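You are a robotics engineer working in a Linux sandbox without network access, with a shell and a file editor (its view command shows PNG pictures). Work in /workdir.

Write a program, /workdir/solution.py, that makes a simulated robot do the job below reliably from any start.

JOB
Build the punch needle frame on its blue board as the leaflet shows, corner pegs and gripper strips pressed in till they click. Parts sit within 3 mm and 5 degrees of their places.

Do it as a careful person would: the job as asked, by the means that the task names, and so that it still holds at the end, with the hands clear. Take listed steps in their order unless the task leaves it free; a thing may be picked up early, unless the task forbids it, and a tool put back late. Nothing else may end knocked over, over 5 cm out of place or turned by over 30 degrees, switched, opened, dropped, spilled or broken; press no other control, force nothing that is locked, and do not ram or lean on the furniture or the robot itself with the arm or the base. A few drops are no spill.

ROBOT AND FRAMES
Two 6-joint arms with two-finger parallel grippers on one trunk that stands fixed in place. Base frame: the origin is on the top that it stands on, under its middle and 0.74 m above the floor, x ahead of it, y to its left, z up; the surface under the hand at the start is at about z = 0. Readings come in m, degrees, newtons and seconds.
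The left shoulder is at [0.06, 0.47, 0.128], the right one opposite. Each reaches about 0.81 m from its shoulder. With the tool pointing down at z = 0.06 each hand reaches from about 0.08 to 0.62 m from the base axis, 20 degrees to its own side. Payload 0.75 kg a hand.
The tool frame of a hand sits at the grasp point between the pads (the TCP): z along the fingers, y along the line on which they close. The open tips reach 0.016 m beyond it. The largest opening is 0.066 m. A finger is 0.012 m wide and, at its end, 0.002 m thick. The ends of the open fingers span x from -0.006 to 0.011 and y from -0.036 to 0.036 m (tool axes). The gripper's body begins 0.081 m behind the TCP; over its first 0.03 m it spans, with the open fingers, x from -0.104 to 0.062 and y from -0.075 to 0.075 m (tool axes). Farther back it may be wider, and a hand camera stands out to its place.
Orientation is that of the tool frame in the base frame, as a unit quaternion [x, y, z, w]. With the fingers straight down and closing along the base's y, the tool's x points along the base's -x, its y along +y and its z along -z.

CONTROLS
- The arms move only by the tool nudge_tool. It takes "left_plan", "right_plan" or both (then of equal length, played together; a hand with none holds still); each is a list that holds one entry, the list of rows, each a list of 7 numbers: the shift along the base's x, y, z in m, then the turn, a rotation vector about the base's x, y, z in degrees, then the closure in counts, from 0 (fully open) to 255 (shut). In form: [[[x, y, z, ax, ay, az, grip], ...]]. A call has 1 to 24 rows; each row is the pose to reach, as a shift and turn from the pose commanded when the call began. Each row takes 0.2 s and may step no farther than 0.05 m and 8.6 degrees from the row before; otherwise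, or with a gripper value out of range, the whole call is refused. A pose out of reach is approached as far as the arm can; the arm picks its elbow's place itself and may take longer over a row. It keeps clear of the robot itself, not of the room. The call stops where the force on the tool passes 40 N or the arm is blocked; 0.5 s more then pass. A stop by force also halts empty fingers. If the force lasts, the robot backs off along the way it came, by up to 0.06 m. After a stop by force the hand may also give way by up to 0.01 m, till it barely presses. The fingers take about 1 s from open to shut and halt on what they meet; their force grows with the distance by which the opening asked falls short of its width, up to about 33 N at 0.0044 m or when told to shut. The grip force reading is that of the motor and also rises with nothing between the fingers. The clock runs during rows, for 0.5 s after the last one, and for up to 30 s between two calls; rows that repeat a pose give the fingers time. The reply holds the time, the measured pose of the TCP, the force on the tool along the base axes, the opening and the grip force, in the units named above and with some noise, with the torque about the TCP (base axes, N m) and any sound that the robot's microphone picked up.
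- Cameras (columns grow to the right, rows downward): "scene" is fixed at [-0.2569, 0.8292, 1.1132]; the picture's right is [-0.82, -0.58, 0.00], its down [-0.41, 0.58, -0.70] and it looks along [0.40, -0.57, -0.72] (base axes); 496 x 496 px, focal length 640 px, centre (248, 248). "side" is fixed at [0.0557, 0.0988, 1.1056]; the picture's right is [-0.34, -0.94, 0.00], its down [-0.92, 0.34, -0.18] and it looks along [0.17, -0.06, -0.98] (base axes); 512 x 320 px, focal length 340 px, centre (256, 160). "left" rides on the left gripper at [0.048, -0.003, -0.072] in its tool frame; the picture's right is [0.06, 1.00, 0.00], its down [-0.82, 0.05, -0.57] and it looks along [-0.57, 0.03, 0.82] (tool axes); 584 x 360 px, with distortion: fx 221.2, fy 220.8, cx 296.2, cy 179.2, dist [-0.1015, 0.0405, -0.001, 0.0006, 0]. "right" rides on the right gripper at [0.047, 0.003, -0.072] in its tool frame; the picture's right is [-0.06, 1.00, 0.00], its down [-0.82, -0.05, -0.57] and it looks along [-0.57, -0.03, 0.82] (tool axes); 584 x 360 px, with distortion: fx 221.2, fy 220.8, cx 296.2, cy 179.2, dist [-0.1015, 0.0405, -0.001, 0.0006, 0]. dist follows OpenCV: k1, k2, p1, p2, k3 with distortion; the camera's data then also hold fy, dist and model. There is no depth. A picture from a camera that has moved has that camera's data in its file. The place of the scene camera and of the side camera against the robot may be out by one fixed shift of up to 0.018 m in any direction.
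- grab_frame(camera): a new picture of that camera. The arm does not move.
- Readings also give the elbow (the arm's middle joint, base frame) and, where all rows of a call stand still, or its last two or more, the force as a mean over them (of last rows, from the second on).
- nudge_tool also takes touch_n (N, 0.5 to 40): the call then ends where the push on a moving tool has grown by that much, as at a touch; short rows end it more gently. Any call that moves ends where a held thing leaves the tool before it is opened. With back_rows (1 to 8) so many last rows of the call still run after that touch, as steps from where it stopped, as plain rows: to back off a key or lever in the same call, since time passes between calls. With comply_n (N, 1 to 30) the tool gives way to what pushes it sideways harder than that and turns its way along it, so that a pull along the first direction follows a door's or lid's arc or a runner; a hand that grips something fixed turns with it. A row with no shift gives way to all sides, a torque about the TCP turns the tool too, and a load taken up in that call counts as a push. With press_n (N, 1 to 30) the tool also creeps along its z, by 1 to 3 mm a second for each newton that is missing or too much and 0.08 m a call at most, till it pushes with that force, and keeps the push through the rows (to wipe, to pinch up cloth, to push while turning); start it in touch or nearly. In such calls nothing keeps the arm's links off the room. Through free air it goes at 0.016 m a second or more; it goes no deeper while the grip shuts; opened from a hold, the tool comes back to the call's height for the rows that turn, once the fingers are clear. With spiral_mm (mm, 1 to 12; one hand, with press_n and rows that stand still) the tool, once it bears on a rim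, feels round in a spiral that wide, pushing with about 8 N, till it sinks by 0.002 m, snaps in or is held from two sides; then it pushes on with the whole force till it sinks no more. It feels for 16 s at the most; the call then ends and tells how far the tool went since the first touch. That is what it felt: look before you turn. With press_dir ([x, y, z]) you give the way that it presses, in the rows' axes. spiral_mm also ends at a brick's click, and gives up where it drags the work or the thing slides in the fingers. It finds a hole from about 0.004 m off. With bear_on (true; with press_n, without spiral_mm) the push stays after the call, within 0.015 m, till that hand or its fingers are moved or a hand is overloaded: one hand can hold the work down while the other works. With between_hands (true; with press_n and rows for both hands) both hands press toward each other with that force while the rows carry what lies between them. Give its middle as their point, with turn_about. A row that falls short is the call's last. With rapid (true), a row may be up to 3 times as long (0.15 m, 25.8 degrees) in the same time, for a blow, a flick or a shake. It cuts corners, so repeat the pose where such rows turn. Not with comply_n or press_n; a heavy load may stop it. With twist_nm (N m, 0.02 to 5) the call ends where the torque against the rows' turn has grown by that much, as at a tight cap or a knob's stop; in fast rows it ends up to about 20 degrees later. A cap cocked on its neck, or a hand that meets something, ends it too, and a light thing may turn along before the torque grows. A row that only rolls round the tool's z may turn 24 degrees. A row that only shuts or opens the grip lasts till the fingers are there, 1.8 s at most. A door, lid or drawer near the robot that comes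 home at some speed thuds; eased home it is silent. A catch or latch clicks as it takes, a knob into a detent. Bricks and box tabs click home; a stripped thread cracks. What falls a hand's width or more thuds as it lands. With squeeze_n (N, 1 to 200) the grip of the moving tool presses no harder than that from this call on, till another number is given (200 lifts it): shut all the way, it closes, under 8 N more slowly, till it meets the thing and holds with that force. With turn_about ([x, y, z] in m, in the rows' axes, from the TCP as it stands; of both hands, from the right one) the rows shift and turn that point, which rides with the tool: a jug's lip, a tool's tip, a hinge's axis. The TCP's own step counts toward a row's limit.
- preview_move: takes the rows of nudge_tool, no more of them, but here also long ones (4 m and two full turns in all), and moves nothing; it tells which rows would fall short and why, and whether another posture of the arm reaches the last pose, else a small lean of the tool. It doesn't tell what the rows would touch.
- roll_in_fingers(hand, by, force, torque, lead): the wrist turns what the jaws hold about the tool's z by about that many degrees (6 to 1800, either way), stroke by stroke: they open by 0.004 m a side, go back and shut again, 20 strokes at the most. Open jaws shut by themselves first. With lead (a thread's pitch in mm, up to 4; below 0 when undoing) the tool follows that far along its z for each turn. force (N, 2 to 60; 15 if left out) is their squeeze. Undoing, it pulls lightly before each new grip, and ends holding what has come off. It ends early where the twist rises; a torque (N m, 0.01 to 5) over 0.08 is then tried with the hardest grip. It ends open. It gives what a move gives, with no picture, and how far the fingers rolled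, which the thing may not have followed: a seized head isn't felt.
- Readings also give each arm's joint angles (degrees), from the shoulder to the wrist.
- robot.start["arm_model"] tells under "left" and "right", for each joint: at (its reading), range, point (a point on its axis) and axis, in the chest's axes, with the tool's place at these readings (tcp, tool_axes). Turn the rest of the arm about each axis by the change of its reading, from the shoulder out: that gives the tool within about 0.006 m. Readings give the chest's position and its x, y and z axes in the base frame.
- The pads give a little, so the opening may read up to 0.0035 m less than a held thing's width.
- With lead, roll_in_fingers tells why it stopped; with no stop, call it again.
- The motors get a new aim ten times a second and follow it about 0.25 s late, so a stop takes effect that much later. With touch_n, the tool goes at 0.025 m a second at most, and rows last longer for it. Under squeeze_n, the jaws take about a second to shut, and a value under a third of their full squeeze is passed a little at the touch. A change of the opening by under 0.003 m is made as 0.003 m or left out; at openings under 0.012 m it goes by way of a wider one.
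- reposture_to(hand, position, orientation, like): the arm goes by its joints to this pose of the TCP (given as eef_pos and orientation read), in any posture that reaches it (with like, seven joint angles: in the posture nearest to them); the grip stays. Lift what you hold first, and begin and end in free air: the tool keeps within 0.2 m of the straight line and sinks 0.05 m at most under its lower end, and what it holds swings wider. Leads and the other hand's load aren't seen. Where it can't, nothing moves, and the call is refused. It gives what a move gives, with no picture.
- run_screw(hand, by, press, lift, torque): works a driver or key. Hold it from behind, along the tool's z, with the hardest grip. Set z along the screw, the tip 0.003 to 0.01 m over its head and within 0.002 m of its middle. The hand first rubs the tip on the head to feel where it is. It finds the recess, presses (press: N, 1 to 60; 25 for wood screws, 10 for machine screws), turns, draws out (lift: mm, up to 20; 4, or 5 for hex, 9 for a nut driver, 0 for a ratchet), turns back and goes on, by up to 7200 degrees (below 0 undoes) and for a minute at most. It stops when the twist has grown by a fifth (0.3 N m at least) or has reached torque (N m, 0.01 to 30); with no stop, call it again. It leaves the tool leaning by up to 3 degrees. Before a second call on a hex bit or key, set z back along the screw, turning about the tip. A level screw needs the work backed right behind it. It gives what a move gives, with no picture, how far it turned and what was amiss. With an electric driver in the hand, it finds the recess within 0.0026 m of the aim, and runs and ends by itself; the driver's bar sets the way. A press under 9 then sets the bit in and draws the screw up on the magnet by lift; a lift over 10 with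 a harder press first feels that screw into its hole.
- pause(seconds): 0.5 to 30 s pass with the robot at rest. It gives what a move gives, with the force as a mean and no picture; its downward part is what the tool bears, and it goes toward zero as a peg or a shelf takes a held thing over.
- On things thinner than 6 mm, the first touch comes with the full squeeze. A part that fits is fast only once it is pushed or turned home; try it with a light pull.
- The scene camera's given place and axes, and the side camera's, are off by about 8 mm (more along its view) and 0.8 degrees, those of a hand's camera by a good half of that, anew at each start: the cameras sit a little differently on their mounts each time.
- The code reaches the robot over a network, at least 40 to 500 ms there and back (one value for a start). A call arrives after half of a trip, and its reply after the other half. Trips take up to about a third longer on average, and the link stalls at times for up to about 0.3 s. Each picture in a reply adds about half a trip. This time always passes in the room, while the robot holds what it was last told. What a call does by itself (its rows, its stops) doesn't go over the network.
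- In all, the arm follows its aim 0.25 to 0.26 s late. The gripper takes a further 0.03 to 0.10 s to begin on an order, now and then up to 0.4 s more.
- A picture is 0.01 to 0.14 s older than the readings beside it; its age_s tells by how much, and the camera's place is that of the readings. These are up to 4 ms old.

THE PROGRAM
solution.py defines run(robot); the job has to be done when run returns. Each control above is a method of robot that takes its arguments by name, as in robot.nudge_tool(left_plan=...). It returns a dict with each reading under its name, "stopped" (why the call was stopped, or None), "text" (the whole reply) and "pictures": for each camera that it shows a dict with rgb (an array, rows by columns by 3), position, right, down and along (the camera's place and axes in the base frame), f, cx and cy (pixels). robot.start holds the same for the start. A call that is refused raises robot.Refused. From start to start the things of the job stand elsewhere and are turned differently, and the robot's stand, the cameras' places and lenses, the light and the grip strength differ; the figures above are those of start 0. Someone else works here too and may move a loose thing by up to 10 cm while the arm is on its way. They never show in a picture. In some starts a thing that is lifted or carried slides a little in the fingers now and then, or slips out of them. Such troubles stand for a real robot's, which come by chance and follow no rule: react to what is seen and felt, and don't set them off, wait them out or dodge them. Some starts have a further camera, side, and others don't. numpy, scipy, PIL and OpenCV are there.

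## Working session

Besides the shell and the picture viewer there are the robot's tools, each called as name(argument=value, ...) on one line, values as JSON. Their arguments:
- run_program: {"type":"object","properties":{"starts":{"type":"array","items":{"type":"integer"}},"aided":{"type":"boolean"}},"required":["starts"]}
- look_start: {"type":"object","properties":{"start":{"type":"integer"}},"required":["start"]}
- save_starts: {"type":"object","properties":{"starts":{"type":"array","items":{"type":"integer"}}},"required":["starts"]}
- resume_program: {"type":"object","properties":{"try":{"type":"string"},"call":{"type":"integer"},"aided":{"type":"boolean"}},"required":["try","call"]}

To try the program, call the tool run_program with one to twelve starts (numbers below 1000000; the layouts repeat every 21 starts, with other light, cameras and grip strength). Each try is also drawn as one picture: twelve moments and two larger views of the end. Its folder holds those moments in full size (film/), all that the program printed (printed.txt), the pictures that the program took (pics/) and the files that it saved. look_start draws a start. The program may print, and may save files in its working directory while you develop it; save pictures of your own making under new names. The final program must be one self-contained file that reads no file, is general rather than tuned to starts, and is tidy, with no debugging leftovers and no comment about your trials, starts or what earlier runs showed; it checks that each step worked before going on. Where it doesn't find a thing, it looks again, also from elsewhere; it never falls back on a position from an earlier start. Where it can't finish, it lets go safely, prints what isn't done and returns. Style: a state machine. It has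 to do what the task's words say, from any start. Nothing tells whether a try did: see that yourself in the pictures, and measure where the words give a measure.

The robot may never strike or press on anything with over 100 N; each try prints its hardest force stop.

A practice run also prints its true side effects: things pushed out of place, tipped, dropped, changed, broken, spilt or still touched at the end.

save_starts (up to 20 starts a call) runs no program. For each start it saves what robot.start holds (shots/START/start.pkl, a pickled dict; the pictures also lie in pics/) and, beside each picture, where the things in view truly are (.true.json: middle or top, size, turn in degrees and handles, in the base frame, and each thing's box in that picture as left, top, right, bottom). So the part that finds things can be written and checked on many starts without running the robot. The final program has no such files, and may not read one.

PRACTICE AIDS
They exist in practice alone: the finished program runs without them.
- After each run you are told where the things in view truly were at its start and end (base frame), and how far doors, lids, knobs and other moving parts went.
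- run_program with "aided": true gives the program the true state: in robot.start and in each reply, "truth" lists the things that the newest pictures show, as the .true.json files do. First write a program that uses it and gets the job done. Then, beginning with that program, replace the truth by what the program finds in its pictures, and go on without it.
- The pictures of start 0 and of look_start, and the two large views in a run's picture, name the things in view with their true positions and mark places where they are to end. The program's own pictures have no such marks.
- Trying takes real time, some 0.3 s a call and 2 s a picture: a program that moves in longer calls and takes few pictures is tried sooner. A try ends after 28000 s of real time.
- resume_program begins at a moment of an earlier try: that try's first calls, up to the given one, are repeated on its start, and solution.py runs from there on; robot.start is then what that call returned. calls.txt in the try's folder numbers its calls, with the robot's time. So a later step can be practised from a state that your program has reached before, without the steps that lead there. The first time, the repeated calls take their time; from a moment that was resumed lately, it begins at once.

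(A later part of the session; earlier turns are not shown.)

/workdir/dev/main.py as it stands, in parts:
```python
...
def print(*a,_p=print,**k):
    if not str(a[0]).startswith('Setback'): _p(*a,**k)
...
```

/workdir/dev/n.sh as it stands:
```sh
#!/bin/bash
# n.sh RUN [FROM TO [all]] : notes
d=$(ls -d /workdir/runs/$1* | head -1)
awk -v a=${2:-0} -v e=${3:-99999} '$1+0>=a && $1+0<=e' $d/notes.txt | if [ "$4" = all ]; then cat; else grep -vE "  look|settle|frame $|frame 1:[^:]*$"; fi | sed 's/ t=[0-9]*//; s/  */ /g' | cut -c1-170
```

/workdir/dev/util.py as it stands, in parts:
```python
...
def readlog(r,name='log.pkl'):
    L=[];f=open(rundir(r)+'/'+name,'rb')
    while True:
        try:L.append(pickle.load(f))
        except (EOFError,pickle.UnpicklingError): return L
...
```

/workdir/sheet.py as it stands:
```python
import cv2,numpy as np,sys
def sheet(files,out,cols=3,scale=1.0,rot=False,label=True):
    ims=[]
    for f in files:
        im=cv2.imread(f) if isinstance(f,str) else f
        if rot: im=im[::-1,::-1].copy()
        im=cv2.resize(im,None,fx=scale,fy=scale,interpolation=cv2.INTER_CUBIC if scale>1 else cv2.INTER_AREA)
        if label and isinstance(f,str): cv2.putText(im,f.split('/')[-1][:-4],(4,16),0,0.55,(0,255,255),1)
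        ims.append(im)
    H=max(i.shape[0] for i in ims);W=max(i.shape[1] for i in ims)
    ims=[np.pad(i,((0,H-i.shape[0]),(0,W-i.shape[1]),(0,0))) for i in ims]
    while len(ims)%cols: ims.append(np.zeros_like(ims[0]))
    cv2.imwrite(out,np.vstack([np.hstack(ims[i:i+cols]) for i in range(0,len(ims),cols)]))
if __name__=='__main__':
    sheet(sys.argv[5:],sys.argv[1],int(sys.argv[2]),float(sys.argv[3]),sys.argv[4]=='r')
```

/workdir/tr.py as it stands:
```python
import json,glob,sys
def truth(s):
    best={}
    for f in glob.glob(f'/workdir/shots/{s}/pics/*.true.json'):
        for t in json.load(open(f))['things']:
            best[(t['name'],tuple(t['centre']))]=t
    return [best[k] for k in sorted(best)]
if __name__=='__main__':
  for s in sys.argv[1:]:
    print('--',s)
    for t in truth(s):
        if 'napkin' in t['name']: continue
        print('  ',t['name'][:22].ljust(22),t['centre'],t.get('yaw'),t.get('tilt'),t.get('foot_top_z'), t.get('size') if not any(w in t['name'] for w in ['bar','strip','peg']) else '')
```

run_program(starts=[142,126,136,137,138,140,141,143,144,145,146], aided=true)

```text
start 142: the program ran to its end; ended at 1572 s after 849 calls; force stops 0; side effects: frame short is still touched; frame long is still touched; frame peg does not stay where it was left; frame short does not stay where it was left; picture: runs/039_start142/film.png
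truly, at the start (base frame, m): long frame bar middle [0.128, 0.179, 0.017], turned 127.0 degrees; short frame bar middle [0.307, 0.185, 0.02], turned -90.0 degrees; short frame bar middle [0.393, 0.228, 0.02], turned 76.0 degrees; long gripper strip middle [0.231, -0.359, 0.015], turned -84.0 degrees; long gripper strip middle [0.275, -0.34, 0.015], turned -90.0 degrees; short gripper strip middle [0.255, -0.186, 0.015], turned -140.0 degrees; short gripper strip middle [0.436, -0.542, 0.007], turned -2.0 degrees; corner peg middle [0.207, -0.505, 0.017], turned 152.0 degrees; corner peg middle [0.153, -0.34, 0.009], turned -126.0 degrees; corner peg middle [0.291, -0.528, 0.012], turned -84.0 degrees; corner peg middle [0.439, -0.375, 0.017], turned -138.0 degrees; long frame bar middle [0.375, -0.06, 0.02], turned -88.0 degrees; yellow t-shirt middle [0.286, 0.48, 0.032], its own corners (two of the hem, then the upper outer ends) [[0.29, 0.401, 0.001], [0.282, 0.473, 0.001], [0.384, 0.529, 0.001], [0.209, 0.425, 0.001]], the middle of its top edge [0.308, 0.564, 0.005], 20% lying open; cream napkin middle [0.327, -0.642, 0.022], its own corners [[0.408, -0.572, 0.001], [0.369, -0.693, 0.001], [0.342, -0.757, 0.001], [0.296, -0.587, 0.046]], 24% lying open; frame kit board middle [0.317, -0.095, 0.016], turned -90.0 degrees; frame leaflet middle [0.6, -0.138, 0.133], turned -92.0 degrees
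truly, at the end (base frame, m): long frame bar middle [0.441, 0.439, 0.139], turned -120.0 degrees; short frame bar middle [0.322, 0.393, 0.152], turned 150.0 degrees; short frame bar middle [0.422, 0.565, 0.14], turned -30.0 degrees; long gripper strip middle [0.231, -0.359, 0.015], turned -84.0 degrees; long gripper strip middle [0.275, -0.34, 0.015], turned -90.0 degrees; short gripper strip middle [0.255, -0.186, 0.015], turned -140.0 degrees; short gripper strip middle [0.436, -0.542, 0.007], turned -2.0 degrees; corner peg middle [0.392, 0.352, 0.153], turned -90.0 degrees; corner peg middle [0.254, 0.433, 0.167], turned -179.0 degrees; long frame bar middle [0.303, 0.519, 0.153], turned 60.0 degrees; yellow t-shirt middle [0.286, 0.48, 0.032], its own corners (two of the hem, then the upper outer ends) [[0.29, 0.401, 0.001], [0.282, 0.473, 0.001], [0.384, 0.529, 0.001], [0.209, 0.425, 0.001]], the middle of its top edge [0.308, 0.564, 0.005], 20% lying open; cream napkin middle [0.327, -0.642, 0.022], its own corners [[0.408, -0.572, 0.001], [0.369, -0.693, 0.001], [0.342, -0.757, 0.001], [0.296, -0.587, 0.046]], 24% lying open; frame kit board middle [0.317, -0.095, 0.016], turned -90.0 degrees; frame leaflet middle [0.6, -0.138, 0.133], turned -92.0 degrees
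Not done: peg, long strip, long strip, short strip, short strip.

start 126: the program ran to its end; ended at 1742 s after 1021 calls; force stops 0; side effects: none; picture: runs/039_start126/film.png
truly, at the start (base frame, m): long frame bar middle [0.199, 0.273, 0.02], turned 66.0 degrees; short frame bar middle [0.307, 0.335, 0.02], turned -90.0 degrees; short frame bar middle [0.424, 0.396, 0.02], turned -98.0 degrees; long gripper strip middle [0.226, -0.211, 0.015], turned 81.0 degrees; long gripper strip middle [0.275, -0.19, 0.015], turned -90.0 degrees; short gripper strip middle [0.333, -0.19, 0.015], turned -90.0 degrees; short gripper strip middle [0.442, -0.288, 0.015], turned 76.0 degrees; corner peg middle [0.156, -0.187, 0.009], turned 137.0 degrees; corner peg middle [0.275, -0.33, 0.028], turned -90.0 degrees; corner peg middle [0.302, -0.293, 0.017], turned 84.0 degrees; corner peg middle [0.347, -0.294, 0.017], turned 165.0 degrees; long frame bar middle [0.422, 0.059, 0.02], turned -78.0 degrees; frame kit board middle [0.317, 0.055, 0.016], turned -90.0 degrees; frame leaflet middle [0.592, 0.037, 0.133], turned -92.0 degrees; cream napkin middle [0.327, -0.492, 0.022], its own corners [[0.408, -0.422, 0.001], [0.369, -0.543, 0.001], [0.342, -0.607, 0.001], [0.297, -0.437, 0.045]], 24% lying open
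truly, at the end (base frame, m): long frame bar middle [0.217, 0.141, 0.02], turned -90.0 degrees; short frame bar middle [0.297, 0.242, 0.02], turned 1.0 degrees; short frame bar middle [0.297, 0.042, 0.02], turned 1.0 degrees; long gripper strip middle [0.217, 0.141, 0.035], turned 90.0 degrees; long gripper strip middle [0.377, 0.143, 0.035], turned -90.0 degrees; short gripper strip middle [0.297, 0.042, 0.035], turned -180.0 degrees; short gripper strip middle [0.297, 0.242, 0.035], turned -179.0 degrees; corner peg middle [0.217, 0.241, 0.029], turned 180.0 degrees; corner peg middle [0.218, 0.041, 0.029], turned 135.0 degrees; corner peg middle [0.376, 0.243, 0.029], turned 30.0 degrees; corner peg middle [0.378, 0.043, 0.029], turned -26.0 degrees; long frame bar middle [0.377, 0.143, 0.02], turned -90.0 degrees; cream napkin middle [0.327, -0.492, 0.022], its own corners [[0.408, -0.422, 0.001], [0.369, -0.543, 0.001], [0.342, -0.607, 0.001], [0.297, -0.437, 0.045]], 24% lying open; yellow t-shirt middle [0.286, 0.63, 0.032], its own corners (two of the hem, then the upper outer ends) [[0.29, 0.551, 0.001], [0.282, 0.623, 0.001], [0.384, 0.679, 0.001], [0.209, 0.575, 0.001]], the middle of its top edge [0.308, 0.714, 0.005], 20% lying open; frame kit board middle [0.317, 0.055, 0.016], turned -90.0 degrees
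The frame is built.

start 136: the program ran to its end; ended at 1438 s after 962 calls; force stops 0; side effects: none; picture: runs/039_start136/film.png
truly, at the start (base frame, m): long frame bar middle [0.232, 0.295, 0.02], turned -90.0 degrees; short frame bar middle [0.307, 0.285, 0.02], turned -90.0 degrees; short frame bar middle [0.446, 0.308, 0.02], turned -177.0 degrees; long gripper strip middle [0.168, -0.217, 0.015], turned 1.0 degrees; long gripper strip middle [0.275, -0.24, 0.015], turned -90.0 degrees; short gripper strip middle [0.254, -0.077, 0.015], turned 7.0 degrees; short gripper strip middle [0.421, -0.279, 0.015], turned -173.0 degrees; corner peg middle [0.237, -0.252, 0.017], turned -97.0 degrees; corner peg middle [0.138, -0.266, 0.009], turned 28.0 degrees; corner peg middle [0.452, -0.331, 0.017], turned -172.0 degrees; corner peg middle [0.355, -0.338, 0.017], turned -161.0 degrees; long frame bar middle [0.433, 0.099, 0.02], turned 90.0 degrees; frame kit board middle [0.317, 0.005, 0.016], turned -90.0 degrees; frame leaflet middle [0.591, -0.024, 0.133], turned -92.0 degrees; cream napkin middle [0.327, -0.542, 0.022], its own corners [[0.408, -0.472, 0.001], [0.369, -0.593, 0.001], [0.342, -0.657, 0.001], [0.297, -0.487, 0.045]], 24% lying open
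truly, at the end (base frame, m): long frame bar middle [0.217, 0.145, 0.02], turned -89.0 degrees; short frame bar middle [0.296, 0.247, 0.02], turned 1.0 degrees; short frame bar middle [0.298, 0.048, 0.02], turned 1.0 degrees; long gripper strip middle [0.217, 0.145, 0.035], turned 91.0 degrees; long gripper strip middle [0.377, 0.149, 0.035], turned 91.0 degrees; short gripper strip middle [0.296, 0.247, 0.035], turned -179.0 degrees; short gripper strip middle [0.298, 0.048, 0.035], turned -179.0 degrees; corner peg middle [0.376, 0.249, 0.029], turned 61.0 degrees; corner peg middle [0.216, 0.245, 0.029], turned 93.0 degrees; corner peg middle [0.378, 0.049, 0.029], turned -44.0 degrees; long frame bar middle [0.377, 0.149, 0.02], turned 91.0 degrees; cream napkin middle [0.327, -0.542, 0.022], its own corners [[0.408, -0.472, 0.001], [0.369, -0.593, 0.001], [0.342, -0.657, 0.001], [0.297, -0.487, 0.045]], 24% lying open; yellow t-shirt middle [0.286, 0.58, 0.032], its own corners (two of the hem, then the upper outer ends) [[0.29, 0.501, 0.001], [0.282, 0.573, 0.001], [0.384, 0.629, 0.001], [0.209, 0.525, 0.001]], the middle of its top edge [0.308, 0.664, 0.005], 20% lying open; frame kit board middle [0.317, 0.005, 0.016], turned -90.0 degrees
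The frame is built.

start 137: the program ran to its end; ended at 2103 s after 1180 calls; force stops 0; side effects: none; picture: runs/039_start137/film.png
truly, at the start (base frame, m): long frame bar middle [0.232, 0.395, 0.02], turned -90.0 degrees; short frame bar middle [0.307, 0.385, 0.02], turned -90.0 degrees; short frame bar middle [0.411, 0.418, 0.02], turned -77.0 degrees; long gripper strip middle [0.091, -0.276, 0.007], turned -88.0 degrees; long gripper strip middle [0.254, -0.145, 0.015], turned -91.0 degrees; short gripper strip middle [0.142, -0.094, 0.011], turned 57.0 degrees; short gripper strip middle [0.455, -0.204, 0.015], turned -160.0 degrees; corner peg middle [0.194, -0.347, 0.009], turned -14.0 degrees; corner peg middle [0.281, -0.325, 0.017], turned 52.0 degrees; corner peg middle [0.476, -0.172, 0.009], turned -17.0 degrees; corner peg middle [0.301, -0.242, 0.017], turned 13.0 degrees; long frame bar middle [0.376, 0.044, 0.02], turned -84.0 degrees; frame kit board middle [0.317, 0.105, 0.016], turned -90.0 degrees; frame leaflet middle [0.605, 0.113, 0.133], turned -89.0 degrees; cream napkin middle [0.327, -0.442, 0.022], its own corners [[0.408, -0.372, 0.001], [0.369, -0.493, 0.001], [0.342, -0.557, 0.001], [0.297, -0.387, 0.045]], 24% lying open
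truly, at the end (base frame, m): long frame bar middle [0.214, 0.135, 0.02], turned -89.0 degrees; short frame bar middle [0.292, 0.237, 0.02], turned 1.0 degrees; short frame bar middle [0.296, 0.036, 0.02], turned 1.0 degrees; long gripper strip middle [0.374, 0.138, 0.035], turned -89.0 degrees; long gripper strip middle [0.214, 0.135, 0.035], turned -89.0 degrees; short gripper strip middle [0.292, 0.237, 0.035], turned -179.0 degrees; short gripper strip middle [0.296, 0.036, 0.035], turned -179.0 degrees; corner peg middle [0.212, 0.235, 0.029], turned 124.0 degrees; corner peg middle [0.216, 0.035, 0.029], turned -119.0 degrees; corner peg middle [0.376, 0.038, 0.029], turned 117.0 degrees; corner peg middle [0.372, 0.238, 0.029], turned 64.0 degrees; long frame bar middle [0.374, 0.138, 0.02], turned -89.0 degrees; cream napkin middle [0.327, -0.442, 0.022], its own corners [[0.408, -0.372, 0.001], [0.369, -0.493, 0.001], [0.342, -0.557, 0.001], [0.297, -0.387, 0.045]], 24% lying open; yellow t-shirt middle [0.286, 0.68, 0.032], its own corners (two of the hem, then the upper outer ends) [[0.29, 0.601, 0.001], [0.282, 0.673, 0.001], [0.384, 0.729, 0.001], [0.209, 0.625, 0.001]], the middle of its top edge [0.308, 0.764, 0.005], 20% lying open; frame kit board middle [0.317, 0.105, 0.016], turned -90.0 degrees; frame leaflet middle [0.605, 0.113, 0.133], turned -89.0 degrees
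The frame is built.

start 138: the program ran to its end; ended at 1569 s after 930 calls; force stops 0; side effects: none; picture: runs/039_start138/film.png
truly, at the start (base frame, m): long frame bar middle [0.117, 0.325, 0.018], turned -170.0 degrees; short frame bar middle [0.308, 0.333, 0.02], turned -102.0 degrees; short frame bar middle [0.382, 0.385, 0.02], turned -90.0 degrees; long gripper strip middle [0.217, -0.14, 0.015], turned -90.0 degrees; long gripper strip middle [0.103, -0.209, 0.007], turned -109.0 degrees; short gripper strip middle [0.293, -0.115, 0.015], turned 164.0 degrees; short gripper strip middle [0.454, -0.149, 0.015], turned 177.0 degrees; corner peg middle [0.2, -0.352, 0.009], turned -64.0 degrees; corner peg middle [0.258, -0.195, 0.017], turned -20.0 degrees; corner peg middle [0.439, -0.205, 0.017], turned -124.0 degrees; corner peg middle [0.354, -0.328, 0.012], turned -99.0 degrees; long frame bar middle [0.347, 0.061, 0.02], turned 99.0 degrees; frame kit board middle [0.317, 0.105, 0.016], turned -90.0 degrees; frame leaflet middle [0.584, 0.116, 0.133], turned -93.0 degrees; cream napkin middle [0.327, -0.442, 0.022], its own corners [[0.408, -0.372, 0.001], [0.369, -0.493, 0.001], [0.342, -0.557, 0.001], [0.297, -0.387, 0.045]], 24% lying open
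truly, at the end (base frame, m): long frame bar middle [0.376, 0.135, 0.02], turned -90.0 degrees; short frame bar middle [0.296, 0.234, 0.02], turned 0.0 degrees; short frame bar middle [0.296, 0.034, 0.02], turned 0.0 degrees; long gripper strip middle [0.216, 0.133, 0.035], turned -90.0 degrees; long gripper strip middle [0.376, 0.135, 0.035], turned -90.0 degrees; short gripper strip middle [0.296, 0.034, 0.035], turned 0.0 degrees; short gripper strip middle [0.296, 0.234, 0.035], turned 0.0 degrees; corner peg middle [0.216, 0.233, 0.03], turned 142.0 degrees; corner peg middle [0.216, 0.033, 0.029], turned -148.0 degrees; corner peg middle [0.376, 0.235, 0.029], turned 56.0 degrees; corner peg middle [0.376, 0.035, 0.029], turned -59.0 degrees; long frame bar middle [0.216, 0.133, 0.02], turned 90.0 degrees; cream napkin middle [0.327, -0.442, 0.022], its own corners [[0.408, -0.372, 0.001], [0.369, -0.493, 0.001], [0.342, -0.557, 0.001], [0.297, -0.387, 0.046]], 24% lying open; yellow t-shirt middle [0.286, 0.68, 0.032], its own corners (two of the hem, then the upper outer ends) [[0.29, 0.601, 0.001], [0.282, 0.673, 0.001], [0.384, 0.729, 0.001], [0.209, 0.625, 0.001]], the middle of its top edge [0.308, 0.764, 0.005], 20% lying open; frame kit board middle [0.317, 0.105, 0.016], turned -90.0 degrees; frame leaflet middle [0.584, 0.116, 0.133], turned -93.0 degrees
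The frame is built.

start 140: the program ran to its end; ended at 1460 s after 910 calls; force stops 0; side effects: none; picture: runs/039_start140/film.png
truly, at the start (base frame, m): long frame bar middle [0.217, 0.427, 0.02], turned 81.0 degrees; short frame bar middle [0.307, 0.385, 0.02], turned -90.0 degrees; short frame bar middle [0.451, 0.431, 0.02], turned -141.0 degrees; long gripper strip middle [0.12, -0.203, 0.012], turned 150.0 degrees; long gripper strip middle [0.248, -0.151, 0.015], turned 123.0 degrees; short gripper strip middle [0.333, -0.14, 0.015], turned -90.0 degrees; short gripper strip middle [0.376, -0.194, 0.015], turned 81.0 degrees; corner peg middle [0.129, -0.314, 0.009], turned -162.0 degrees; corner peg middle [0.134, -0.122, 0.009], turned -68.0 degrees; corner peg middle [0.4, -0.314, 0.017], turned 22.0 degrees; corner peg middle [0.297, -0.318, 0.017], turned -89.0 degrees; long frame bar middle [0.343, 0.083, 0.02], turned -87.0 degrees; frame kit board middle [0.317, 0.105, 0.016], turned -90.0 degrees; frame leaflet middle [0.599, 0.093, 0.133], turned -92.0 degrees; cream napkin middle [0.327, -0.442, 0.022], its own corners [[0.408, -0.372, 0.001], [0.369, -0.493, 0.001], [0.342, -0.557, 0.001], [0.297, -0.387, 0.045]], 24% lying open
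truly, at the end (base frame, m): long frame bar middle [0.377, 0.135, 0.02], turned 89.0 degrees; short frame bar middle [0.299, 0.236, 0.02], turned -1.0 degrees; short frame bar middle [0.295, 0.036, 0.02], turned -1.0 degrees; long gripper strip middle [0.217, 0.137, 0.035], turned 89.0 degrees; long gripper strip middle [0.377, 0.135, 0.035], turned 89.0 degrees; short gripper strip middle [0.299, 0.236, 0.035], turned -1.0 degrees; short gripper strip middle [0.295, 0.036, 0.035], turned -1.0 degrees; corner peg middle [0.218, 0.237, 0.029], turned 175.0 degrees; corner peg middle [0.216, 0.037, 0.029], turned -148.0 degrees; corner peg middle [0.376, 0.035, 0.029], turned -30.0 degrees; corner peg middle [0.378, 0.235, 0.029], turned 32.0 degrees; long frame bar middle [0.217, 0.137, 0.02], turned 89.0 degrees; cream napkin middle [0.327, -0.442, 0.022], its own corners [[0.408, -0.372, 0.001], [0.369, -0.493, 0.001], [0.342, -0.557, 0.001], [0.297, -0.387, 0.045]], 24% lying open; yellow t-shirt middle [0.286, 0.68, 0.032], its own corners (two of the hem, then the upper outer ends) [[0.29, 0.601, 0.001], [0.282, 0.673, 0.001], [0.384, 0.729, 0.001], [0.209, 0.625, 0.001]], the middle of its top edge [0.308, 0.764, 0.005], 20% lying open; frame kit board middle [0.317, 0.105, 0.016], turned -90.0 degrees
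The frame is built.

start 141: the program ran to its end; ended at 1558 s after 1002 calls; force stops 0; side effects: none; picture: runs/039_start141/film.png
truly, at the start (base frame, m): long frame bar middle [0.225, 0.328, 0.02], turned -87.0 degrees; short frame bar middle [0.307, 0.385, 0.02], turned -90.0 degrees; short frame bar middle [0.413, 0.396, 0.02], turned -103.0 degrees; long gripper strip middle [0.158, -0.125, 0.014], turned -15.0 degrees; long gripper strip middle [0.275, -0.14, 0.015], turned -90.0 degrees; short gripper strip middle [0.301, -0.005, 0.015], turned 153.0 degrees; short gripper strip middle [0.459, -0.18, 0.015], turned -84.0 degrees; corner peg middle [0.121, -0.22, 0.009], turned 131.0 degrees; corner peg middle [0.258, -0.352, 0.009], turned 111.0 degrees; corner peg middle [0.389, -0.225, 0.017], turned 176.0 degrees; corner peg middle [0.337, -0.233, 0.017], turned 77.0 degrees; long frame bar middle [0.327, 0.105, 0.02], turned -14.0 degrees; frame kit board middle [0.317, 0.105, 0.016], turned -90.0 degrees; frame leaflet middle [0.587, 0.037, 0.133], turned -90.0 degrees; cream napkin middle [0.327, -0.442, 0.022], its own corners [[0.408, -0.372, 0.001], [0.369, -0.493, 0.001], [0.342, -0.557, 0.001], [0.296, -0.387, 0.046]], 24% lying open
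truly, at the end (base frame, m): long frame bar middle [0.218, 0.141, 0.02], turned 90.0 degrees; short frame bar middle [0.298, 0.241, 0.02], turned 0.0 degrees; short frame bar middle [0.298, 0.042, 0.02], turned 0.0 degrees; long gripper strip middle [0.378, 0.141, 0.035], turned -90.0 degrees; long gripper strip middle [0.218, 0.141, 0.035], turned -90.0 degrees; short gripper strip middle [0.298, 0.042, 0.035], turned -180.0 degrees; short gripper strip middle [0.298, 0.241, 0.035], turned 0.0 degrees; corner peg middle [0.378, 0.241, 0.03], turned 33.0 degrees; corner peg middle [0.218, 0.241, 0.029], turned -35.0 degrees; corner peg middle [0.218, 0.041, 0.029], turned -150.0 degrees; corner peg middle [0.377, 0.041, 0.029], turned -31.0 degrees; long frame bar middle [0.378, 0.141, 0.02], turned -90.0 degrees; cream napkin middle [0.327, -0.442, 0.022], its own corners [[0.408, -0.372, 0.001], [0.369, -0.493, 0.001], [0.342, -0.557, 0.001], [0.297, -0.387, 0.046]], 24% lying open; yellow t-shirt middle [0.286, 0.68, 0.032], its own corners (two of the hem, then the upper outer ends) [[0.29, 0.601, 0.001], [0.282, 0.673, 0.001], [0.384, 0.729, 0.001], [0.209, 0.625, 0.001]], the middle of its top edge [0.308, 0.764, 0.005], 20% lying open; frame kit board middle [0.317, 0.105, 0.016], turned -90.0 degrees
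The frame is built.

start 143: the program ran to its end; ended at 1637 s after 970 calls; force stops 0; side effects: none; picture: runs/039_start143/film.png
truly, at the start (base frame, m): long frame bar middle [0.232, 0.395, 0.02], turned -90.0 degrees; short frame bar middle [0.286, 0.308, 0.02], turned 91.0 degrees; short frame bar middle [0.408, 0.456, 0.02], turned 75.0 degrees; long gripper strip middle [0.122, -0.152, 0.012], turned 5.0 degrees; long gripper strip middle [0.279, -0.128, 0.015], turned -90.0 degrees; short gripper strip middle [0.186, 0.007, 0.015], turned 110.0 degrees; short gripper strip middle [0.391, -0.14, 0.015], turned -90.0 degrees; corner peg middle [0.15, -0.282, 0.009], turned -127.0 degrees; corner peg middle [0.151, -0.313, 0.009], turned 127.0 degrees; corner peg middle [0.431, -0.235, 0.017], turned 20.0 degrees; corner peg middle [0.437, -0.184, 0.017], turned -97.0 degrees; long frame bar middle [0.419, 0.112, 0.02], turned -78.0 degrees; frame kit board middle [0.317, 0.105, 0.016], turned -90.0 degrees; frame leaflet middle [0.622, 0.112, 0.133], turned -91.0 degrees; cream napkin middle [0.327, -0.442, 0.022], its own corners [[0.408, -0.372, 0.001], [0.369, -0.493, 0.001], [0.342, -0.557, 0.001], [0.297, -0.387, 0.045]], 24% lying open
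truly, at the end (base frame, m): long frame bar middle [0.217, 0.188, 0.02], turned -89.0 degrees; short frame bar middle [0.295, 0.289, 0.02], turned -179.0 degrees; short frame bar middle [0.299, 0.089, 0.02], turned -179.0 degrees; long gripper strip middle [0.217, 0.188, 0.035], turned 91.0 degrees; long gripper strip middle [0.377, 0.191, 0.035], turned -89.0 degrees; short gripper strip middle [0.299, 0.089, 0.035], turned -179.0 degrees; short gripper strip middle [0.295, 0.289, 0.035], turned -179.0 degrees; corner peg middle [0.375, 0.291, 0.029], turned 31.0 degrees; corner peg middle [0.379, 0.091, 0.029], turned -28.0 degrees; corner peg middle [0.215, 0.288, 0.029], turned 103.0 degrees; long frame bar middle [0.377, 0.191, 0.02], turned -89.0 degrees; cream napkin middle [0.327, -0.442, 0.022], its own corners [[0.408, -0.372, 0.001], [0.369, -0.493, 0.001], [0.342, -0.557, 0.001], [0.297, -0.387, 0.045]], 24% lying open; yellow t-shirt middle [0.286, 0.68, 0.032], its own corners (two of the hem, then the upper outer ends) [[0.29, 0.601, 0.001], [0.282, 0.673, 0.001], [0.384, 0.729, 0.001], [0.209, 0.625, 0.001]], the middle of its top edge [0.308, 0.764, 0.005], 20% lying open; frame kit board middle [0.317, 0.105, 0.016], turned -90.0 degrees
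The frame is built.

start 144: the program ran to its end; ended at 1581 s after 984 calls; force stops 0; side effects: none; picture: runs/039_start144/film.png
truly, at the start (base frame, m): long frame bar middle [0.232, 0.395, 0.02], turned -90.0 degrees; short frame bar middle [0.307, 0.385, 0.02], turned -90.0 degrees; short frame bar middle [0.435, 0.443, 0.02], turned 121.0 degrees; long gripper strip middle [0.217, -0.14, 0.015], turned -90.0 degrees; long gripper strip middle [0.275, -0.14, 0.015], turned -90.0 degrees; short gripper strip middle [0.333, -0.14, 0.015], turned -90.0 degrees; short gripper strip middle [0.412, -0.172, 0.015], turned -160.0 degrees; corner peg middle [0.18, -0.301, 0.017], turned 125.0 degrees; corner peg middle [0.181, -0.149, 0.017], turned 60.0 degrees; corner peg middle [0.329, -0.223, 0.017], turned 62.0 degrees; corner peg middle [0.439, -0.255, 0.017], turned 106.0 degrees; long frame bar middle [0.338, 0.056, 0.02], turned 33.0 degrees; frame kit board middle [0.317, 0.105, 0.016], turned -90.0 degrees; frame leaflet middle [0.593, 0.053, 0.133], turned -88.0 degrees; cream napkin middle [0.327, -0.442, 0.022], its own corners [[0.408, -0.372, 0.001], [0.369, -0.493, 0.001], [0.342, -0.557, 0.001], [0.297, -0.387, 0.045]], 24% lying open
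truly, at the end (base frame, m): long frame bar middle [0.215, 0.138, 0.02], turned 91.0 degrees; short frame bar middle [0.294, 0.239, 0.02], turned 0.0 degrees; short frame bar middle [0.297, 0.039, 0.02], turned -180.0 degrees; long gripper strip middle [0.375, 0.139, 0.035], turned -89.0 degrees; long gripper strip middle [0.215, 0.138, 0.035], turned -89.0 degrees; short gripper strip middle [0.294, 0.239, 0.035], turned 0.0 degrees; short gripper strip middle [0.297, 0.039, 0.035], turned -180.0 degrees; corner peg middle [0.377, 0.039, 0.029], turned -60.0 degrees; corner peg middle [0.217, 0.038, 0.03], turned -119.0 degrees; corner peg middle [0.214, 0.238, 0.029], turned 150.0 degrees; corner peg middle [0.374, 0.239, 0.029], turned 30.0 degrees; long frame bar middle [0.375, 0.139, 0.02], turned 91.0 degrees; cream napkin middle [0.327, -0.442, 0.022], its own corners [[0.408, -0.372, 0.001], [0.369, -0.493, 0.001], [0.342, -0.557, 0.001], [0.297, -0.387, 0.045]], 24% lying open; yellow t-shirt middle [0.286, 0.68, 0.032], its own corners (two of the hem, then the upper outer ends) [[0.29, 0.601, 0.001], [0.282, 0.673, 0.001], [0.384, 0.729, 0.001], [0.209, 0.625, 0.001]], the middle of its top edge [0.308, 0.764, 0.005], 20% lying open; frame kit board middle [0.317, 0.105, 0.016], turned -90.0 degrees
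The frame is built.

start 145: the program ran to its end; ended at 1485 s after 964 calls; force stops 0; side effects: none; picture: runs/039_start145/film.png
truly, at the start (base frame, m): long frame bar middle [0.231, 0.332, 0.02], turned -93.0 degrees; short frame bar middle [0.307, 0.285, 0.02], turned -90.0 degrees; short frame bar middle [0.424, 0.358, 0.02], turned -49.0 degrees; long gripper strip middle [0.16, -0.303, 0.014], turned 15.0 degrees; long gripper strip middle [0.275, -0.26, 0.015], turned -90.0 degrees; short gripper strip middle [0.162, -0.152, 0.013], turned -55.0 degrees; short gripper strip middle [0.464, -0.276, 0.015], turned -59.0 degrees; corner peg middle [0.154, -0.364, 0.007], turned -170.0 degrees; corner peg middle [0.273, -0.43, 0.017], turned 19.0 degrees; corner peg middle [0.384, -0.22, 0.017], turned 173.0 degrees; corner peg middle [0.447, -0.414, 0.017], turned 117.0 degrees; long frame bar middle [0.338, 0.033, 0.02], turned 19.0 degrees; frame kit board middle [0.317, 0.005, 0.016], turned -90.0 degrees; cream napkin middle [0.327, -0.542, 0.022], its own corners [[0.408, -0.472, 0.001], [0.369, -0.593, 0.001], [0.342, -0.657, 0.001], [0.297, -0.487, 0.045]], 24% lying open; frame leaflet middle [0.598, 0.008, 0.133], turned -93.0 degrees
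truly, at the end (base frame, m): long frame bar middle [0.212, 0.169, 0.02], turned -88.0 degrees; short frame bar middle [0.289, 0.27, 0.02], turned 1.0 degrees; short frame bar middle [0.296, 0.071, 0.02], turned 1.0 degrees; long gripper strip middle [0.372, 0.172, 0.035], turned -88.0 degrees; long gripper strip middle [0.212, 0.169, 0.035], turned -88.0 degrees; short gripper strip middle [0.289, 0.27, 0.035], turned -179.0 degrees; short gripper strip middle [0.296, 0.071, 0.035], turned 1.0 degrees; corner peg middle [0.209, 0.269, 0.029], turned 179.0 degrees; corner peg middle [0.216, 0.069, 0.029], turned -118.0 degrees; corner peg middle [0.368, 0.272, 0.029], turned 65.0 degrees; corner peg middle [0.376, 0.072, 0.029], turned -59.0 degrees; long frame bar middle [0.372, 0.172, 0.02], turned 92.0 degrees; cream napkin middle [0.327, -0.542, 0.022], its own corners [[0.408, -0.472, 0.001], [0.369, -0.593, 0.001], [0.342, -0.657, 0.001], [0.297, -0.487, 0.045]], 24% lying open; yellow t-shirt middle [0.286, 0.58, 0.032], its own corners (two of the hem, then the upper outer ends) [[0.29, 0.501, 0.001], [0.282, 0.573, 0.001], [0.384, 0.629, 0.001], [0.209, 0.525, 0.001]], the middle of its top edge [0.308, 0.664, 0.005], 20% lying open; frame kit board middle [0.317, 0.005, 0.016], turned -90.0 degrees
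The frame is built.

start 146: the program ran to its end; ended at 2007 s after 1097 calls; force stops 1, the hardest at 42 N; side effects: none; picture: runs/039_start146/film.png
truly, at the start (base frame, m): long frame bar middle [0.136, 0.231, 0.018], turned 30.0 degrees; short frame bar middle [0.307, 0.285, 0.02], turned -90.0 degrees; short frame bar middle [0.403, 0.359, 0.02], turned -84.0 degrees; long gripper strip middle [0.217, -0.24, 0.015], turned -90.0 degrees; long gripper strip middle [0.275, -0.24, 0.015], turned -90.0 degrees; short gripper strip middle [0.267, -0.104, 0.015], turned 135.0 degrees; short gripper strip middle [0.391, -0.24, 0.015], turned -90.0 degrees; corner peg middle [0.139, -0.297, 0.009], turned -77.0 degrees; corner peg middle [0.147, -0.25, 0.009], turned 28.0 degrees; corner peg middle [0.391, -0.45, 0.009], turned -102.0 degrees; corner peg middle [0.453, -0.288, 0.017], turned 170.0 degrees; long frame bar middle [0.387, 0.005, 0.02], turned -90.0 degrees; frame kit board middle [0.317, 0.005, 0.016], turned -90.0 degrees; frame leaflet middle [0.618, -0.044, 0.133], turned -85.0 degrees; cream napkin middle [0.327, -0.542, 0.022], its own corners [[0.408, -0.472, 0.001], [0.369, -0.593, 0.001], [0.342, -0.657, 0.001], [0.296, -0.487, 0.046]], 24% lying open
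truly, at the end (base frame, m): long frame bar middle [0.216, 0.17, 0.02], turned 91.0 degrees; short frame bar middle [0.295, 0.272, 0.02], turned 2.0 degrees; short frame bar middle [0.297, 0.072, 0.02], turned 2.0 degrees; long gripper strip middle [0.376, 0.174, 0.035], turned -89.0 degrees; long gripper strip middle [0.265, -0.016, 0.015], turned 180.0 degrees; short gripper strip middle [0.267, -0.104, 0.015], turned 135.0 degrees; short gripper strip middle [0.391, -0.24, 0.015], turned -90.0 degrees; corner peg middle [0.375, 0.274, 0.029], turned 63.0 degrees; corner peg middle [0.377, 0.074, 0.029], turned -29.0 degrees; corner peg middle [0.215, 0.27, 0.029], turned -118.0 degrees; corner peg middle [0.217, 0.07, 0.029], turned -152.0 degrees; long frame bar middle [0.376, 0.174, 0.02], turned -89.0 degrees; cream napkin middle [0.327, -0.542, 0.022], its own corners [[0.408, -0.471, 0.001], [0.369, -0.593, 0.001], [0.342, -0.657, 0.001], [0.296, -0.487, 0.046]], 24% lying open; yellow t-shirt middle [0.286, 0.58, 0.032], its own corners (two of the hem, then the upper outer ends) [[0.29, 0.501, 0.001], [0.282, 0.573, 0.001], [0.384, 0.629, 0.001], [0.209, 0.525, 0.001]], the middle of its top edge [0.308, 0.664, 0.005], 20% lying open; frame kit board middle [0.317, 0.005, 0.016], turned -90.0 degrees
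Not done: long strip, short strip, short strip.
```

```bash
cd /workdir/dev; python3 s.py 039 | cut -c1-260; ./n.sh 039_start142 380 900 | grep -v "push\|lower\|insert\|snap" | head -90
```

```text
039_start126 L0 |50:1L F |98:2L F |155:3L F vv nudges3 |232:4L F vv nudges2 |303:10R H F vv + |396:12R F vvv + |485:9R H F v + |568:11R H F v + |654:5R F vv - presss8 + |742:6L F v - presss9 + |820:8R F v - presss11 + |901:7R S |929:7L F v - presss10 + I END 1
039_start136 L10 |50:1L F |104:2L F |150:3L F vv nudges3 |217:4L F vv nudges2 |286:11R H F v + |356:12R H F v + |432:9R H F vv + |527:10R H F v + |609:5R F v - presss8 + |681:6R F 
     <705 the strip's pins are not on top> S |724:6L F v - presss9 + |802:7R F v - presss11 + |874:8L F v - presss10 + I END 962 cpu37
039_start137 L11 |50:1L F |97:2L 
     <100 the long bar is not where it was> checkp2 |109:2L F |162:3L F vv nudges3 |228:4L F vv nudges2 |297:12R H F v + |369:9R H F v + |441:11R H F v + |519:10R S |556:10R H F v + |634:6R 
     <648 the long strip slipped out of the right hand> searchp6 |660:6R F v - presss8 + |738:5R S |763:5L F vv - presss9 + |866:8L 
     <882 the fingers missed the short strip> |886:8L F 
     <919 the strip's pins are not on top> S |938:8L H 
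     <956 the short strip slipped out of the left hand> searchp8 |976:8L H H F v - presss10 + |1087:7R F v - presss11 + I END 1180 cpu62
039_start138 L12 |50:2L F |90:1L F |144:3L F vv nudges3 |209:4L F vv nudges2 |275:11R H F vv + |367:10R H F v + |437:12R H F v + |503:9R S |535:9R H F v + |619:5R F v - presss8 + |695:6L F v + |749:8R F v - presss11 + |815:7R S |845:7L F v - presss10 + I END 9
039_start140 L14 |50:2L F |104:1L F |153:3L F vv nudges3 |224:4L F vv nudges2 |285:9R H F v + |357:12R H F vv + |448:10R H F v + |520:11R H F v + |606:5R F v - presss8 + |685:6L F v - presss9 + |760:7R F v - presss11 + |833:8L F v - presss10 + I END 910 cpu37
039_start141 L15 |50:2L F |106:1L F |161:4L F vv nudges2 |230:7L S |257:3L F vv nudges3 |326:10R H F v + |403:12R 
     <409 the peg is not where it was> checkp12 |420:12R H F vv + |515:11R H F v + |591:9R H F v + |681:5R F v - presss8 + |749:6L F v - presss9 + |827:7L F v - presss11 + |888:8R S |917:8L F v - presss10 + I END 1002 cpu40
039_start142 L16 |49:1L F |97:3L S |120:2L F checkp11 lost[11] searchp11 lost[11] searchp11 lost[11] searchp11 lost[11] searchp11 lost[11] searchp11 lost[11] searchp11 |229:4L F vv nudges2 |299:3L F vv nudges3 |362:10R H F v + |437:12R H F v + checkp5 |520:9R 
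     <608 no way to bring a peg to its place was found> checkp11 lost[11] searchp11 lost[11] searchp11 lost[11] searchp11 |645:11L 
     <651 the peg is not where it was> checkp11 |664:11L 
     <668 the peg is not where it was> checkp11 lost[11] searchp11 
     <684 no way to bring a peg to its place was found> checkp11 
     <693 no way to bring a peg to its place was found> checkp11 lost[11] searchp11 
     <702 no way to bring a peg to its place was found> checkp11 lost[11] searchp11 |719:11R 
     <731 the fingers missed the peg> |735:11R 
     <741 the peg is not where it was> checkp11 |752:11L 
     <755 the peg is not where it was> checkp11 lost[11] searchp11 
     <772 no way to bring a peg to its place was found> checkp11 lost[11] searchp11 |787:11L 
     <803 the fingers missed the peg> |807:11L 
     <823 the fingers missed the peg> |827:11L 
     <847 the fingers missed the peg> END 849 cpu141
039_start143 L17 |50:1L F |109:2L F |165:3L F vv nudges3 |239:4L F vv nudges2 |304:10R H F v + |380:11R H F vv + |473:12R H F v + |543:9R H F v + |627:6L F v - presss9 + |698:5R F v - presss8 + |787:7L F v - presss11 + |860:8L S |887:8L F v - presss10 + I END 
039_start144 L18 |50:2L F |101:1L F |147:3L F vv nudges3 |220:4L F vv nudges2 |294:12R H F v + |367:10R H F v + |451:11R H F v + |527:9R 
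     <534 the peg is not where it was> checkp9 |544:9R H F v + |625:5L F v - presss9 + |695:6R F 
     <717 the right arm didn't get there: out of reach> F v - presss8 + checkp7 |798:7R F v - presss11 + |873:8L S |898:8L F v - presss10 + I END 984 cpu43
039_start145 L19 |50:1L F |104:2L F |153:3L F vv nudges3 |223:4L F vv nudges2 |292:12R H F v + |363:9R H F v + |436:11R H F v + |506:10R H F v + |590:5R F v - presss8 + |657:6R S |689:6L 
     <695 the long strip is not where it was> checkp6 |711:6L F vv - presss9 + |802:7L F v - presss10 + |880:8R F v - presss11 + I END 964 cpu46
039_start146 L20 |50:1L F |103:3L S |128:9L 
     <131 the peg is not where it was> checkp9 |140:2L F checkp9 |191:3L F vv checkp9 lost[9] searchp9 nudges3 |274:4L S checkp9 lost[9] searchp9 lost[9] searchp9 |319:4L F vv nudges2 |388:11R H F v + |467:12R H F v + |547:10R H F vvvvvv !42 - presss4 
     <695 the peg is not where it was> checkp10 presss4 + 
     <723 no way to bring a peg to its place was found> checkp9 |736:9L 
     <751 the fingers missed the peg> |755:9L 
     <760 the peg is not where it was> checkp9 
     <770 no way to bring a peg to its place was found> checkp9 
     <779 no way to bring a peg to its place was found> checkp9 
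     <789 no way to bring a peg to its place was found> checkp9 |799:9L 
     <804 the peg is not where it was> checkp9 |813:9R 
     <819 the peg is not where it was> checkp9 |832:9R 
     <838 the peg is not where it was> checkp9 |850:9R H F vv + |948:5R F 
     <970 the strip's pins are not on top> S |988:5L F v - presss9 + |1059:6R F 
     <1086 the strip's pins are not on top> S END 1097 cpu98
381 HAND_OVER p10 [left c0.7 o34 g[0. 0. 3.5] at[ 0.29 -0.07 0.09]]
401 take w16.1 [-0.5 -0. -0.8 -0. -0.6 0. ] (12)
410 FIT s5 p10 [left c0.2 o36 g[0.5 0.1 2.3] at[0.38 0.24 0.04]]
437 frame 1:[0.3 0.4 0.2] 5:[0. 0. 0.]C
437 PICK p12 [right c1.0 o16 g[ 4.7 0.8 -10. ] at]
453 take w6.4 [ 0.6 1.9 0.3 10. -0.2 0. ] (11)
456 HAND_OVER p12 [left c0.6 o34 g[0. 0. 3.5] at[ 0.29 -0.07 0.09]]
474 take w16.3 [ 1. -0. -0.6 -0. -0.3 0. ] (10)
483 FIT s6 p12 [left c0.2 o36 g[-0.9 0.1 2.8] at[0.22 0.04 0.04]]
510 frame 1:[0.3 0.2 0.2] 6:[0.1 0.1 0.1]C
510 CHECK p5
520 PICK p9 [right c6.6 o36 g[4.8 0. 7. ] at]
535 take w6.7 [-0. -0. 0.3 -0. -1.3 -0. ] (9)
538 HAND_OVER p9 [left c0.9 o34 g[0. 0. 3.5] at[ 0.29 -0.07 0.09]]
556 take w16.1 [ 1.4 -0. 0.7 -0. -0.3 0. ] (9)
565 FIT s4 p9 [left c0.3 o36 g[-1.5 0. 4.1] at[0.22 0.24 0.04]]
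590 frame 1:[0.5 0.3 0.2] 4:[0. 0. 0.]C
590 CHECK p5
600 CHECK p7
608 find_parts lost [] 1s
608 SETBACK no way to bring a peg to its place was found
608 RECOVER
610 CHECK p11
615 find_parts lost [11] 1s
615 SEARCH p11
627 find_parts lost [11] 3s
627 SEARCH p11
638 find_parts lost [11] 2s
638 SEARCH p11
645 find_parts lost [] 2s
645 PICK p11 [left c10.4 o12 g[ 2.7 0.7 -10. ] at]
651 SETBACK the peg is not where it was
651 RECOVER
655 CHECK p11
664 find_parts lost [] 2s
664 PICK p11 [left c7.4 o36 g[4.4 1.9 7. ] at]
668 SETBACK the peg is not where it was
668 RECOVER
670 CHECK p11
677 find_parts lost [11] 3s
677 SEARCH p11
684 find_parts lost [] 2s
684 SETBACK no way to bring a peg to its place was found
684 RECOVER
686 CHECK p11
693 find_parts lost [] 2s
693 SETBACK no way to bring a peg to its place was found
693 RECOVER
695 CHECK p11
695 find_parts lost [11] 0s
695 SEARCH p11
702 find_parts lost [] 2s
702 SETBACK no way to bring a peg to its place was found
702 RECOVER
704 CHECK p11
711 find_parts lost [11] 2s
711 SEARCH p11
719 find_parts lost [] 2s
719 PICK p11 [right c5.7 o26 g[ 0. 0. -9.] at]
731 SETBACK the fingers missed the peg
731 RECOVER
735 PICK p11 [right c5.8 o26 g[ 0. 0. -9.] at]
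741 SETBACK the peg is not where it was
741 RECOVER
743 CHECK p11
752 find_parts lost [] 2s
752 PICK p11 [left c17.6 o53 g[ 2.8 0. -3.5] at]
755 SETBACK the peg is not where it was
755 RECOVER
757 CHECK p11
765 find_parts lost [11] 2s
765 SEARCH p11
772 find_parts lost [] 2s
772 SETBACK no way to bring a peg to its place was found
772 RECOVER
774 CHECK p11
781 find_parts lost [11] 3s
781 SEARCH p11
787 find_parts lost [] 3s
787 PICK p11 [left c9.0 o47 g[ 4.6 1.8 -3.5] at]
803 SETBACK the fingers missed the peg
803 RECOVER
807 PICK p11 [left c11.0 o43 g[ 2.7 2.3 -3.5] at]
823 SETBACK the fingers missed the peg
823 RECOVER
827 PICK p11 [left c11.2 o43 g[ 2.6 1.9 -3.5] at]
847 SETBACK the fingers missed the peg
847 final 0:[0. 0. 0.] 1:[2.1 0.7 0.1] 2:[0. 0. 0.1] 3:[0.5 0.6 0. ] 4:[0.2 0. 0.2] 5:[0. 0. 0.2] 6:[0.1 0.1 0.1]
847 FINISH
849 END cpu 141 setbacks 13
```

```bash
cd /workdir/dev && python3 - <<'EOF'
from util import *
for run,b in (('039_start142',11),('039_start146',9)):
    K=readlog(run,'looks.pkl');last=None
    for n,h,ms,Ts,C in K:
        T=Ts[b];q=[f'{m[3]:.2f}/{len(m[1])}' for m in ms if m[0]==b]
        key=None if T is None else tuple((T[:3,3]*100).round())
        if key!=last or q: print(run[-3:],n,h[0],None if T is None else (T[:3,3]*1e3).round(),None if T is None else T[:3,2].round(1),*q)
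        last=key
EOF
```

```text
142 54 l [404. 283.  16.] [-1.   0.2 -0.2]
142 175 l [404. 283.  16.] [-1.   0.2 -0.2] 0.00/53
142 178 l [404. 283.  16.] [-1.   0.2 -0.2] 0.00/56
142 182 l [404. 283.  16.] [-1.   0.2 -0.2] 0.00/47
142 186 l [404. 283.  16.] [-1.   0.2 -0.2] 0.00/55
142 190 l None None
142 235 l [570. 146.  10.] [-1.  0.  0.]
142 341 r [570. 146.  10.] [-1.  0.  0.] 0.34/17
142 362 r [570. 146.  10.] [-1.  0.  0.] 0.14/25
142 516 r [570. 146.  10.] [-1.  0.  0.] 0.13/18
142 596 r [570. 146.  10.] [-1.  0.  0.] 0.14/18
142 615 l [570. 146.  10.] [-1.  0.  0.] 0.07/61
142 621 r None None
142 651 l [246.  70.  14.] [-1.   0.1  0. ] 0.01/47
142 660 l [246.  70.  14.] [-1.   0.1  0. ] 0.08/28
142 664 l [246.  70.  14.] [-1.   0.1  0. ] 0.18/38
142 668 l [266. 231.  35.] [ 1.   0.2 -0. ] 0.18/40
142 673 l [266. 231.  35.] [ 1.   0.2 -0. ] 0.23/60
142 677 l [266. 231.  35.] [ 1.   0.2 -0. ] 0.10/53
142 681 l None None
142 689 l [263.  53.  18.] [ 1. -0. -0.]
142 693 l [263.  53.  18.] [ 1. -0. -0.] 0.47/33
142 699 r None None
142 707 r [342.  18.  18.] [ 1. -0. -0.] 0.48/31
142 715 r None None
142 723 r [218.  38.  45.] [ 0.1  0.2 -1. ] 0.48/44
142 727 r [218.  38.  45.] [ 0.1  0.2 -1. ] 0.49/41
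142 741 r [218.  38.  45.] [ 0.1  0.2 -1. ] 0.41/39
142 748 l [218.  38.  45.] [ 0.1  0.2 -1. ] 0.57/40
142 752 l [218.  38.  45.] [ 0.1  0.2 -1. ] 0.63/52
142 755 l [389. 241.  36.] [-1.   0.3  0. ] 0.27/41
142 761 l [389. 241.  36.] [-1.   0.3  0. ] 0.32/41
142 765 l [389. 241.  36.] [-1.   0.3  0. ] 0.42/32
142 769 l None None
142 777 l [327. 226.  18.] [-1.  0. -0.]
142 781 l [327. 226.  18.] [-1.  0. -0.] 0.51/27
142 784 l None None
142 791 l [356. 241.  14.] [0. 1. 0.] 1.00/18
146 54 l [423. 253.  17.] [ 1.   0.1 -0. ] 0.39/18
146 68 l [421. 252.  17.] [1.  0.1 0. ] 0.76/17
146 131 l [421. 252.  17.] [1.  0.1 0. ] 0.00/62
146 136 l [421. 252.  17.] [1.  0.1 0. ] 0.00/58
146 140 l [421. 252.  17.] [1.  0.1 0. ] 0.00/63
146 143 l [310. 172.  12.] [ 0.8 -0.5 -0.1] 0.12/32
146 147 l [310. 172.  12.] [ 0.8 -0.5 -0.1] 0.15/34
146 164 l [310. 172.  12.] [ 0.8 -0.5 -0.1] 0.12/31
146 167 l [310. 172.  12.] [ 0.8 -0.5 -0.1] 0.03/21
146 176 l [310. 172.  12.] [ 0.8 -0.5 -0.1] 0.02/23
146 181 l [310. 172.  12.] [ 0.8 -0.5 -0.1] 0.08/25
146 184 l [310. 172.  12.] [ 0.8 -0.5 -0.1] 0.08/30
146 187 l [310. 172.  12.] [ 0.8 -0.5 -0.1] 0.29/29
146 194 l [140. 172.  29.] [ 0. -1. -0.] 0.18/50
146 198 l [140. 172.  29.] [ 0. -1. -0.] 0.18/51
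146 232 l [140. 172.  29.] [ 0. -1. -0.] 0.00/12
146 241 l [140. 172.  29.] [ 0. -1. -0.] 0.00/63
146 245 l [140. 172.  29.] [ 0. -1. -0.] 0.00/55
146 249 l None None
146 256 l [295. 300.  18.] [0.2 1.  0.1]
146 274 r [302. 302.  17.] [0.1 1.  0. ] 0.68/12
146 293 l [302. 302.  17.] [0.1 1.  0. ] 0.00/58
146 299 l [302. 302.  17.] [0.1 1.  0. ] 0.00/62
146 302 l [302. 302.  17.] [0.1 1.  0. ] 0.00/63
146 306 l [302. 302.  17.] [0.1 1.  0. ] 0.00/59
146 310 l None None
146 322 l [199.  66.  22.] [ 0.2 -0.  -1. ]
146 488 r [199.  66.  22.] [ 0.2 -0.  -1. ] 0.11/20
146 731 r [199.  66.  22.] [ 0.2 -0.  -1. ] 0.48/29
146 736 l [199.  66.  22.] [ 0.2 -0.  -1. ] 0.23/26
146 740 l [274.  75.  17.] [ 0.  1. -0.] 1.00/20
146 766 l [277.  74.  13.] [-0.  1.  0.] 0.95/20
146 770 l [277.  74.  13.] [-0.  1.  0.] 0.52/20
146 775 l [265.  74.  11.] [0.  1.  0.1] 0.85/21
146 779 l [265.  73.  10.] [-0.  1.  0.] 0.78/19
146 785 l [263.  74.   9.] [-0.   1.   0.1] 0.73/20
146 795 l [263.  74.   9.] [-0.   1.   0.1] 0.59/20
146 804 l [376.  79.  43.] [ 0.1 -1.  -0. ] 0.12/48
146 809 l [376.  79.  43.] [ 0.1 -1.  -0. ] 0.55/62
146 813 l [376.  79.  43.] [ 0.1 -1.  -0. ] 0.39/35
146 819 r [182.  69.  14.] [0.5 0.8 0.1] 0.02/55
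146 828 l [182.  69.  14.] [0.5 0.8 0.1] 0.11/60
146 832 l [190.  76.   7.] [0.1 1.  0. ] 0.86/34
146 838 r [ 476. -299.   11.] [ 0.9 -0.4 -0. ] 0.23/63
146 845 r [ 476. -299.   11.] [ 0.9 -0.4 -0. ] 0.26/63
146 850 r [ 463. -287.   16.] [ 1.  -0.2  0. ] 0.80/59
146 856 r [ 463. -287.   16.] [ 1.  -0.2 -0. ] 0.89/63
146 860 r [ 462. -287.   16.] [ 1.  -0.2 -0. ] 0.95/63
146 870 r [ 463. -285.   73.] [ 1.  -0.2  0.1] 0.97/30
146 875 r [291. -71.  94.] [-0.   0.7  0.7] 0.97/29
146 880 l [290. -71.  94.] [-0.   0.7  0.8] 0.88/54
146 884 l [290. -71.  95.] [-0.   0.7  0.8] 0.80/57
146 891 r [290. -73.  96.] [-0.   0.6  0.8] 0.91/62
146 893 l [290. -73.  96.] [-0.   0.6  0.8] 0.73/39
146 899 l [223.  72.  74.] [ 0. -0.  1.] 0.67/39
146 902 l [223.  68.  59.] [0. 0. 1.] 0.75/39
146 914 l [223.  70.  52.] [ 0. -0.  1.] 0.77/39
146 917 l [222.  69.  69.] [ 0. -0.  1.] 0.74/39
146 920 l [223.  71.  58.] [-0.  0.  1.] 0.66/39
146 928 l [223.  69.  47.] [ 0. -0.  1.] 0.74/32
146 940 l [224.  70.  32.] [-0.  0.  1.] 0.87/53
146 951 r [223.  70.  32.] [-0.  0.  1.] 1.00/20
146 955 r [223.  70.  32.] [-0.  0.  1.] 0.95/20
146 964 r [223.  70.  32.] [-0.  0.  1.] 1.00/20
146 978 r [223.  70.  32.] [-0.  0.  1.] 0.97/31
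146 984 r [223.  69.  32.] [-0.  0.  1.] 1.00/32
146 992 l [223.  70.  32.] [-0. -0.  1.] 0.93/48
146 996 l [223.  70.  32.] [-0. -0.  1.] 0.88/32
146 1007 l [223.  70.  32.] [-0. -0.  1.] 0.91/47
146 1013 l [223.  69.  32.] [-0. -0.  1.] 1.00/15
146 1044 l [222.  70.  32.] [ 0. -0.  1.] 1.00/19
146 1059 l [222.  70.  32.] [ 0. -0.  1.] 0.89/19
146 1069 r [222.  70.  32.] [ 0. -0.  1.] 0.75/20
146 1073 r [222.  70.  32.] [ 0. -0.  1.] 0.90/20
146 1089 r [222.  70.  32.] [ 0. -0.  1.] 1.00/30
146 1096 r [222.  70.  32.] [-0. -0.  1.] 0.94/32
```

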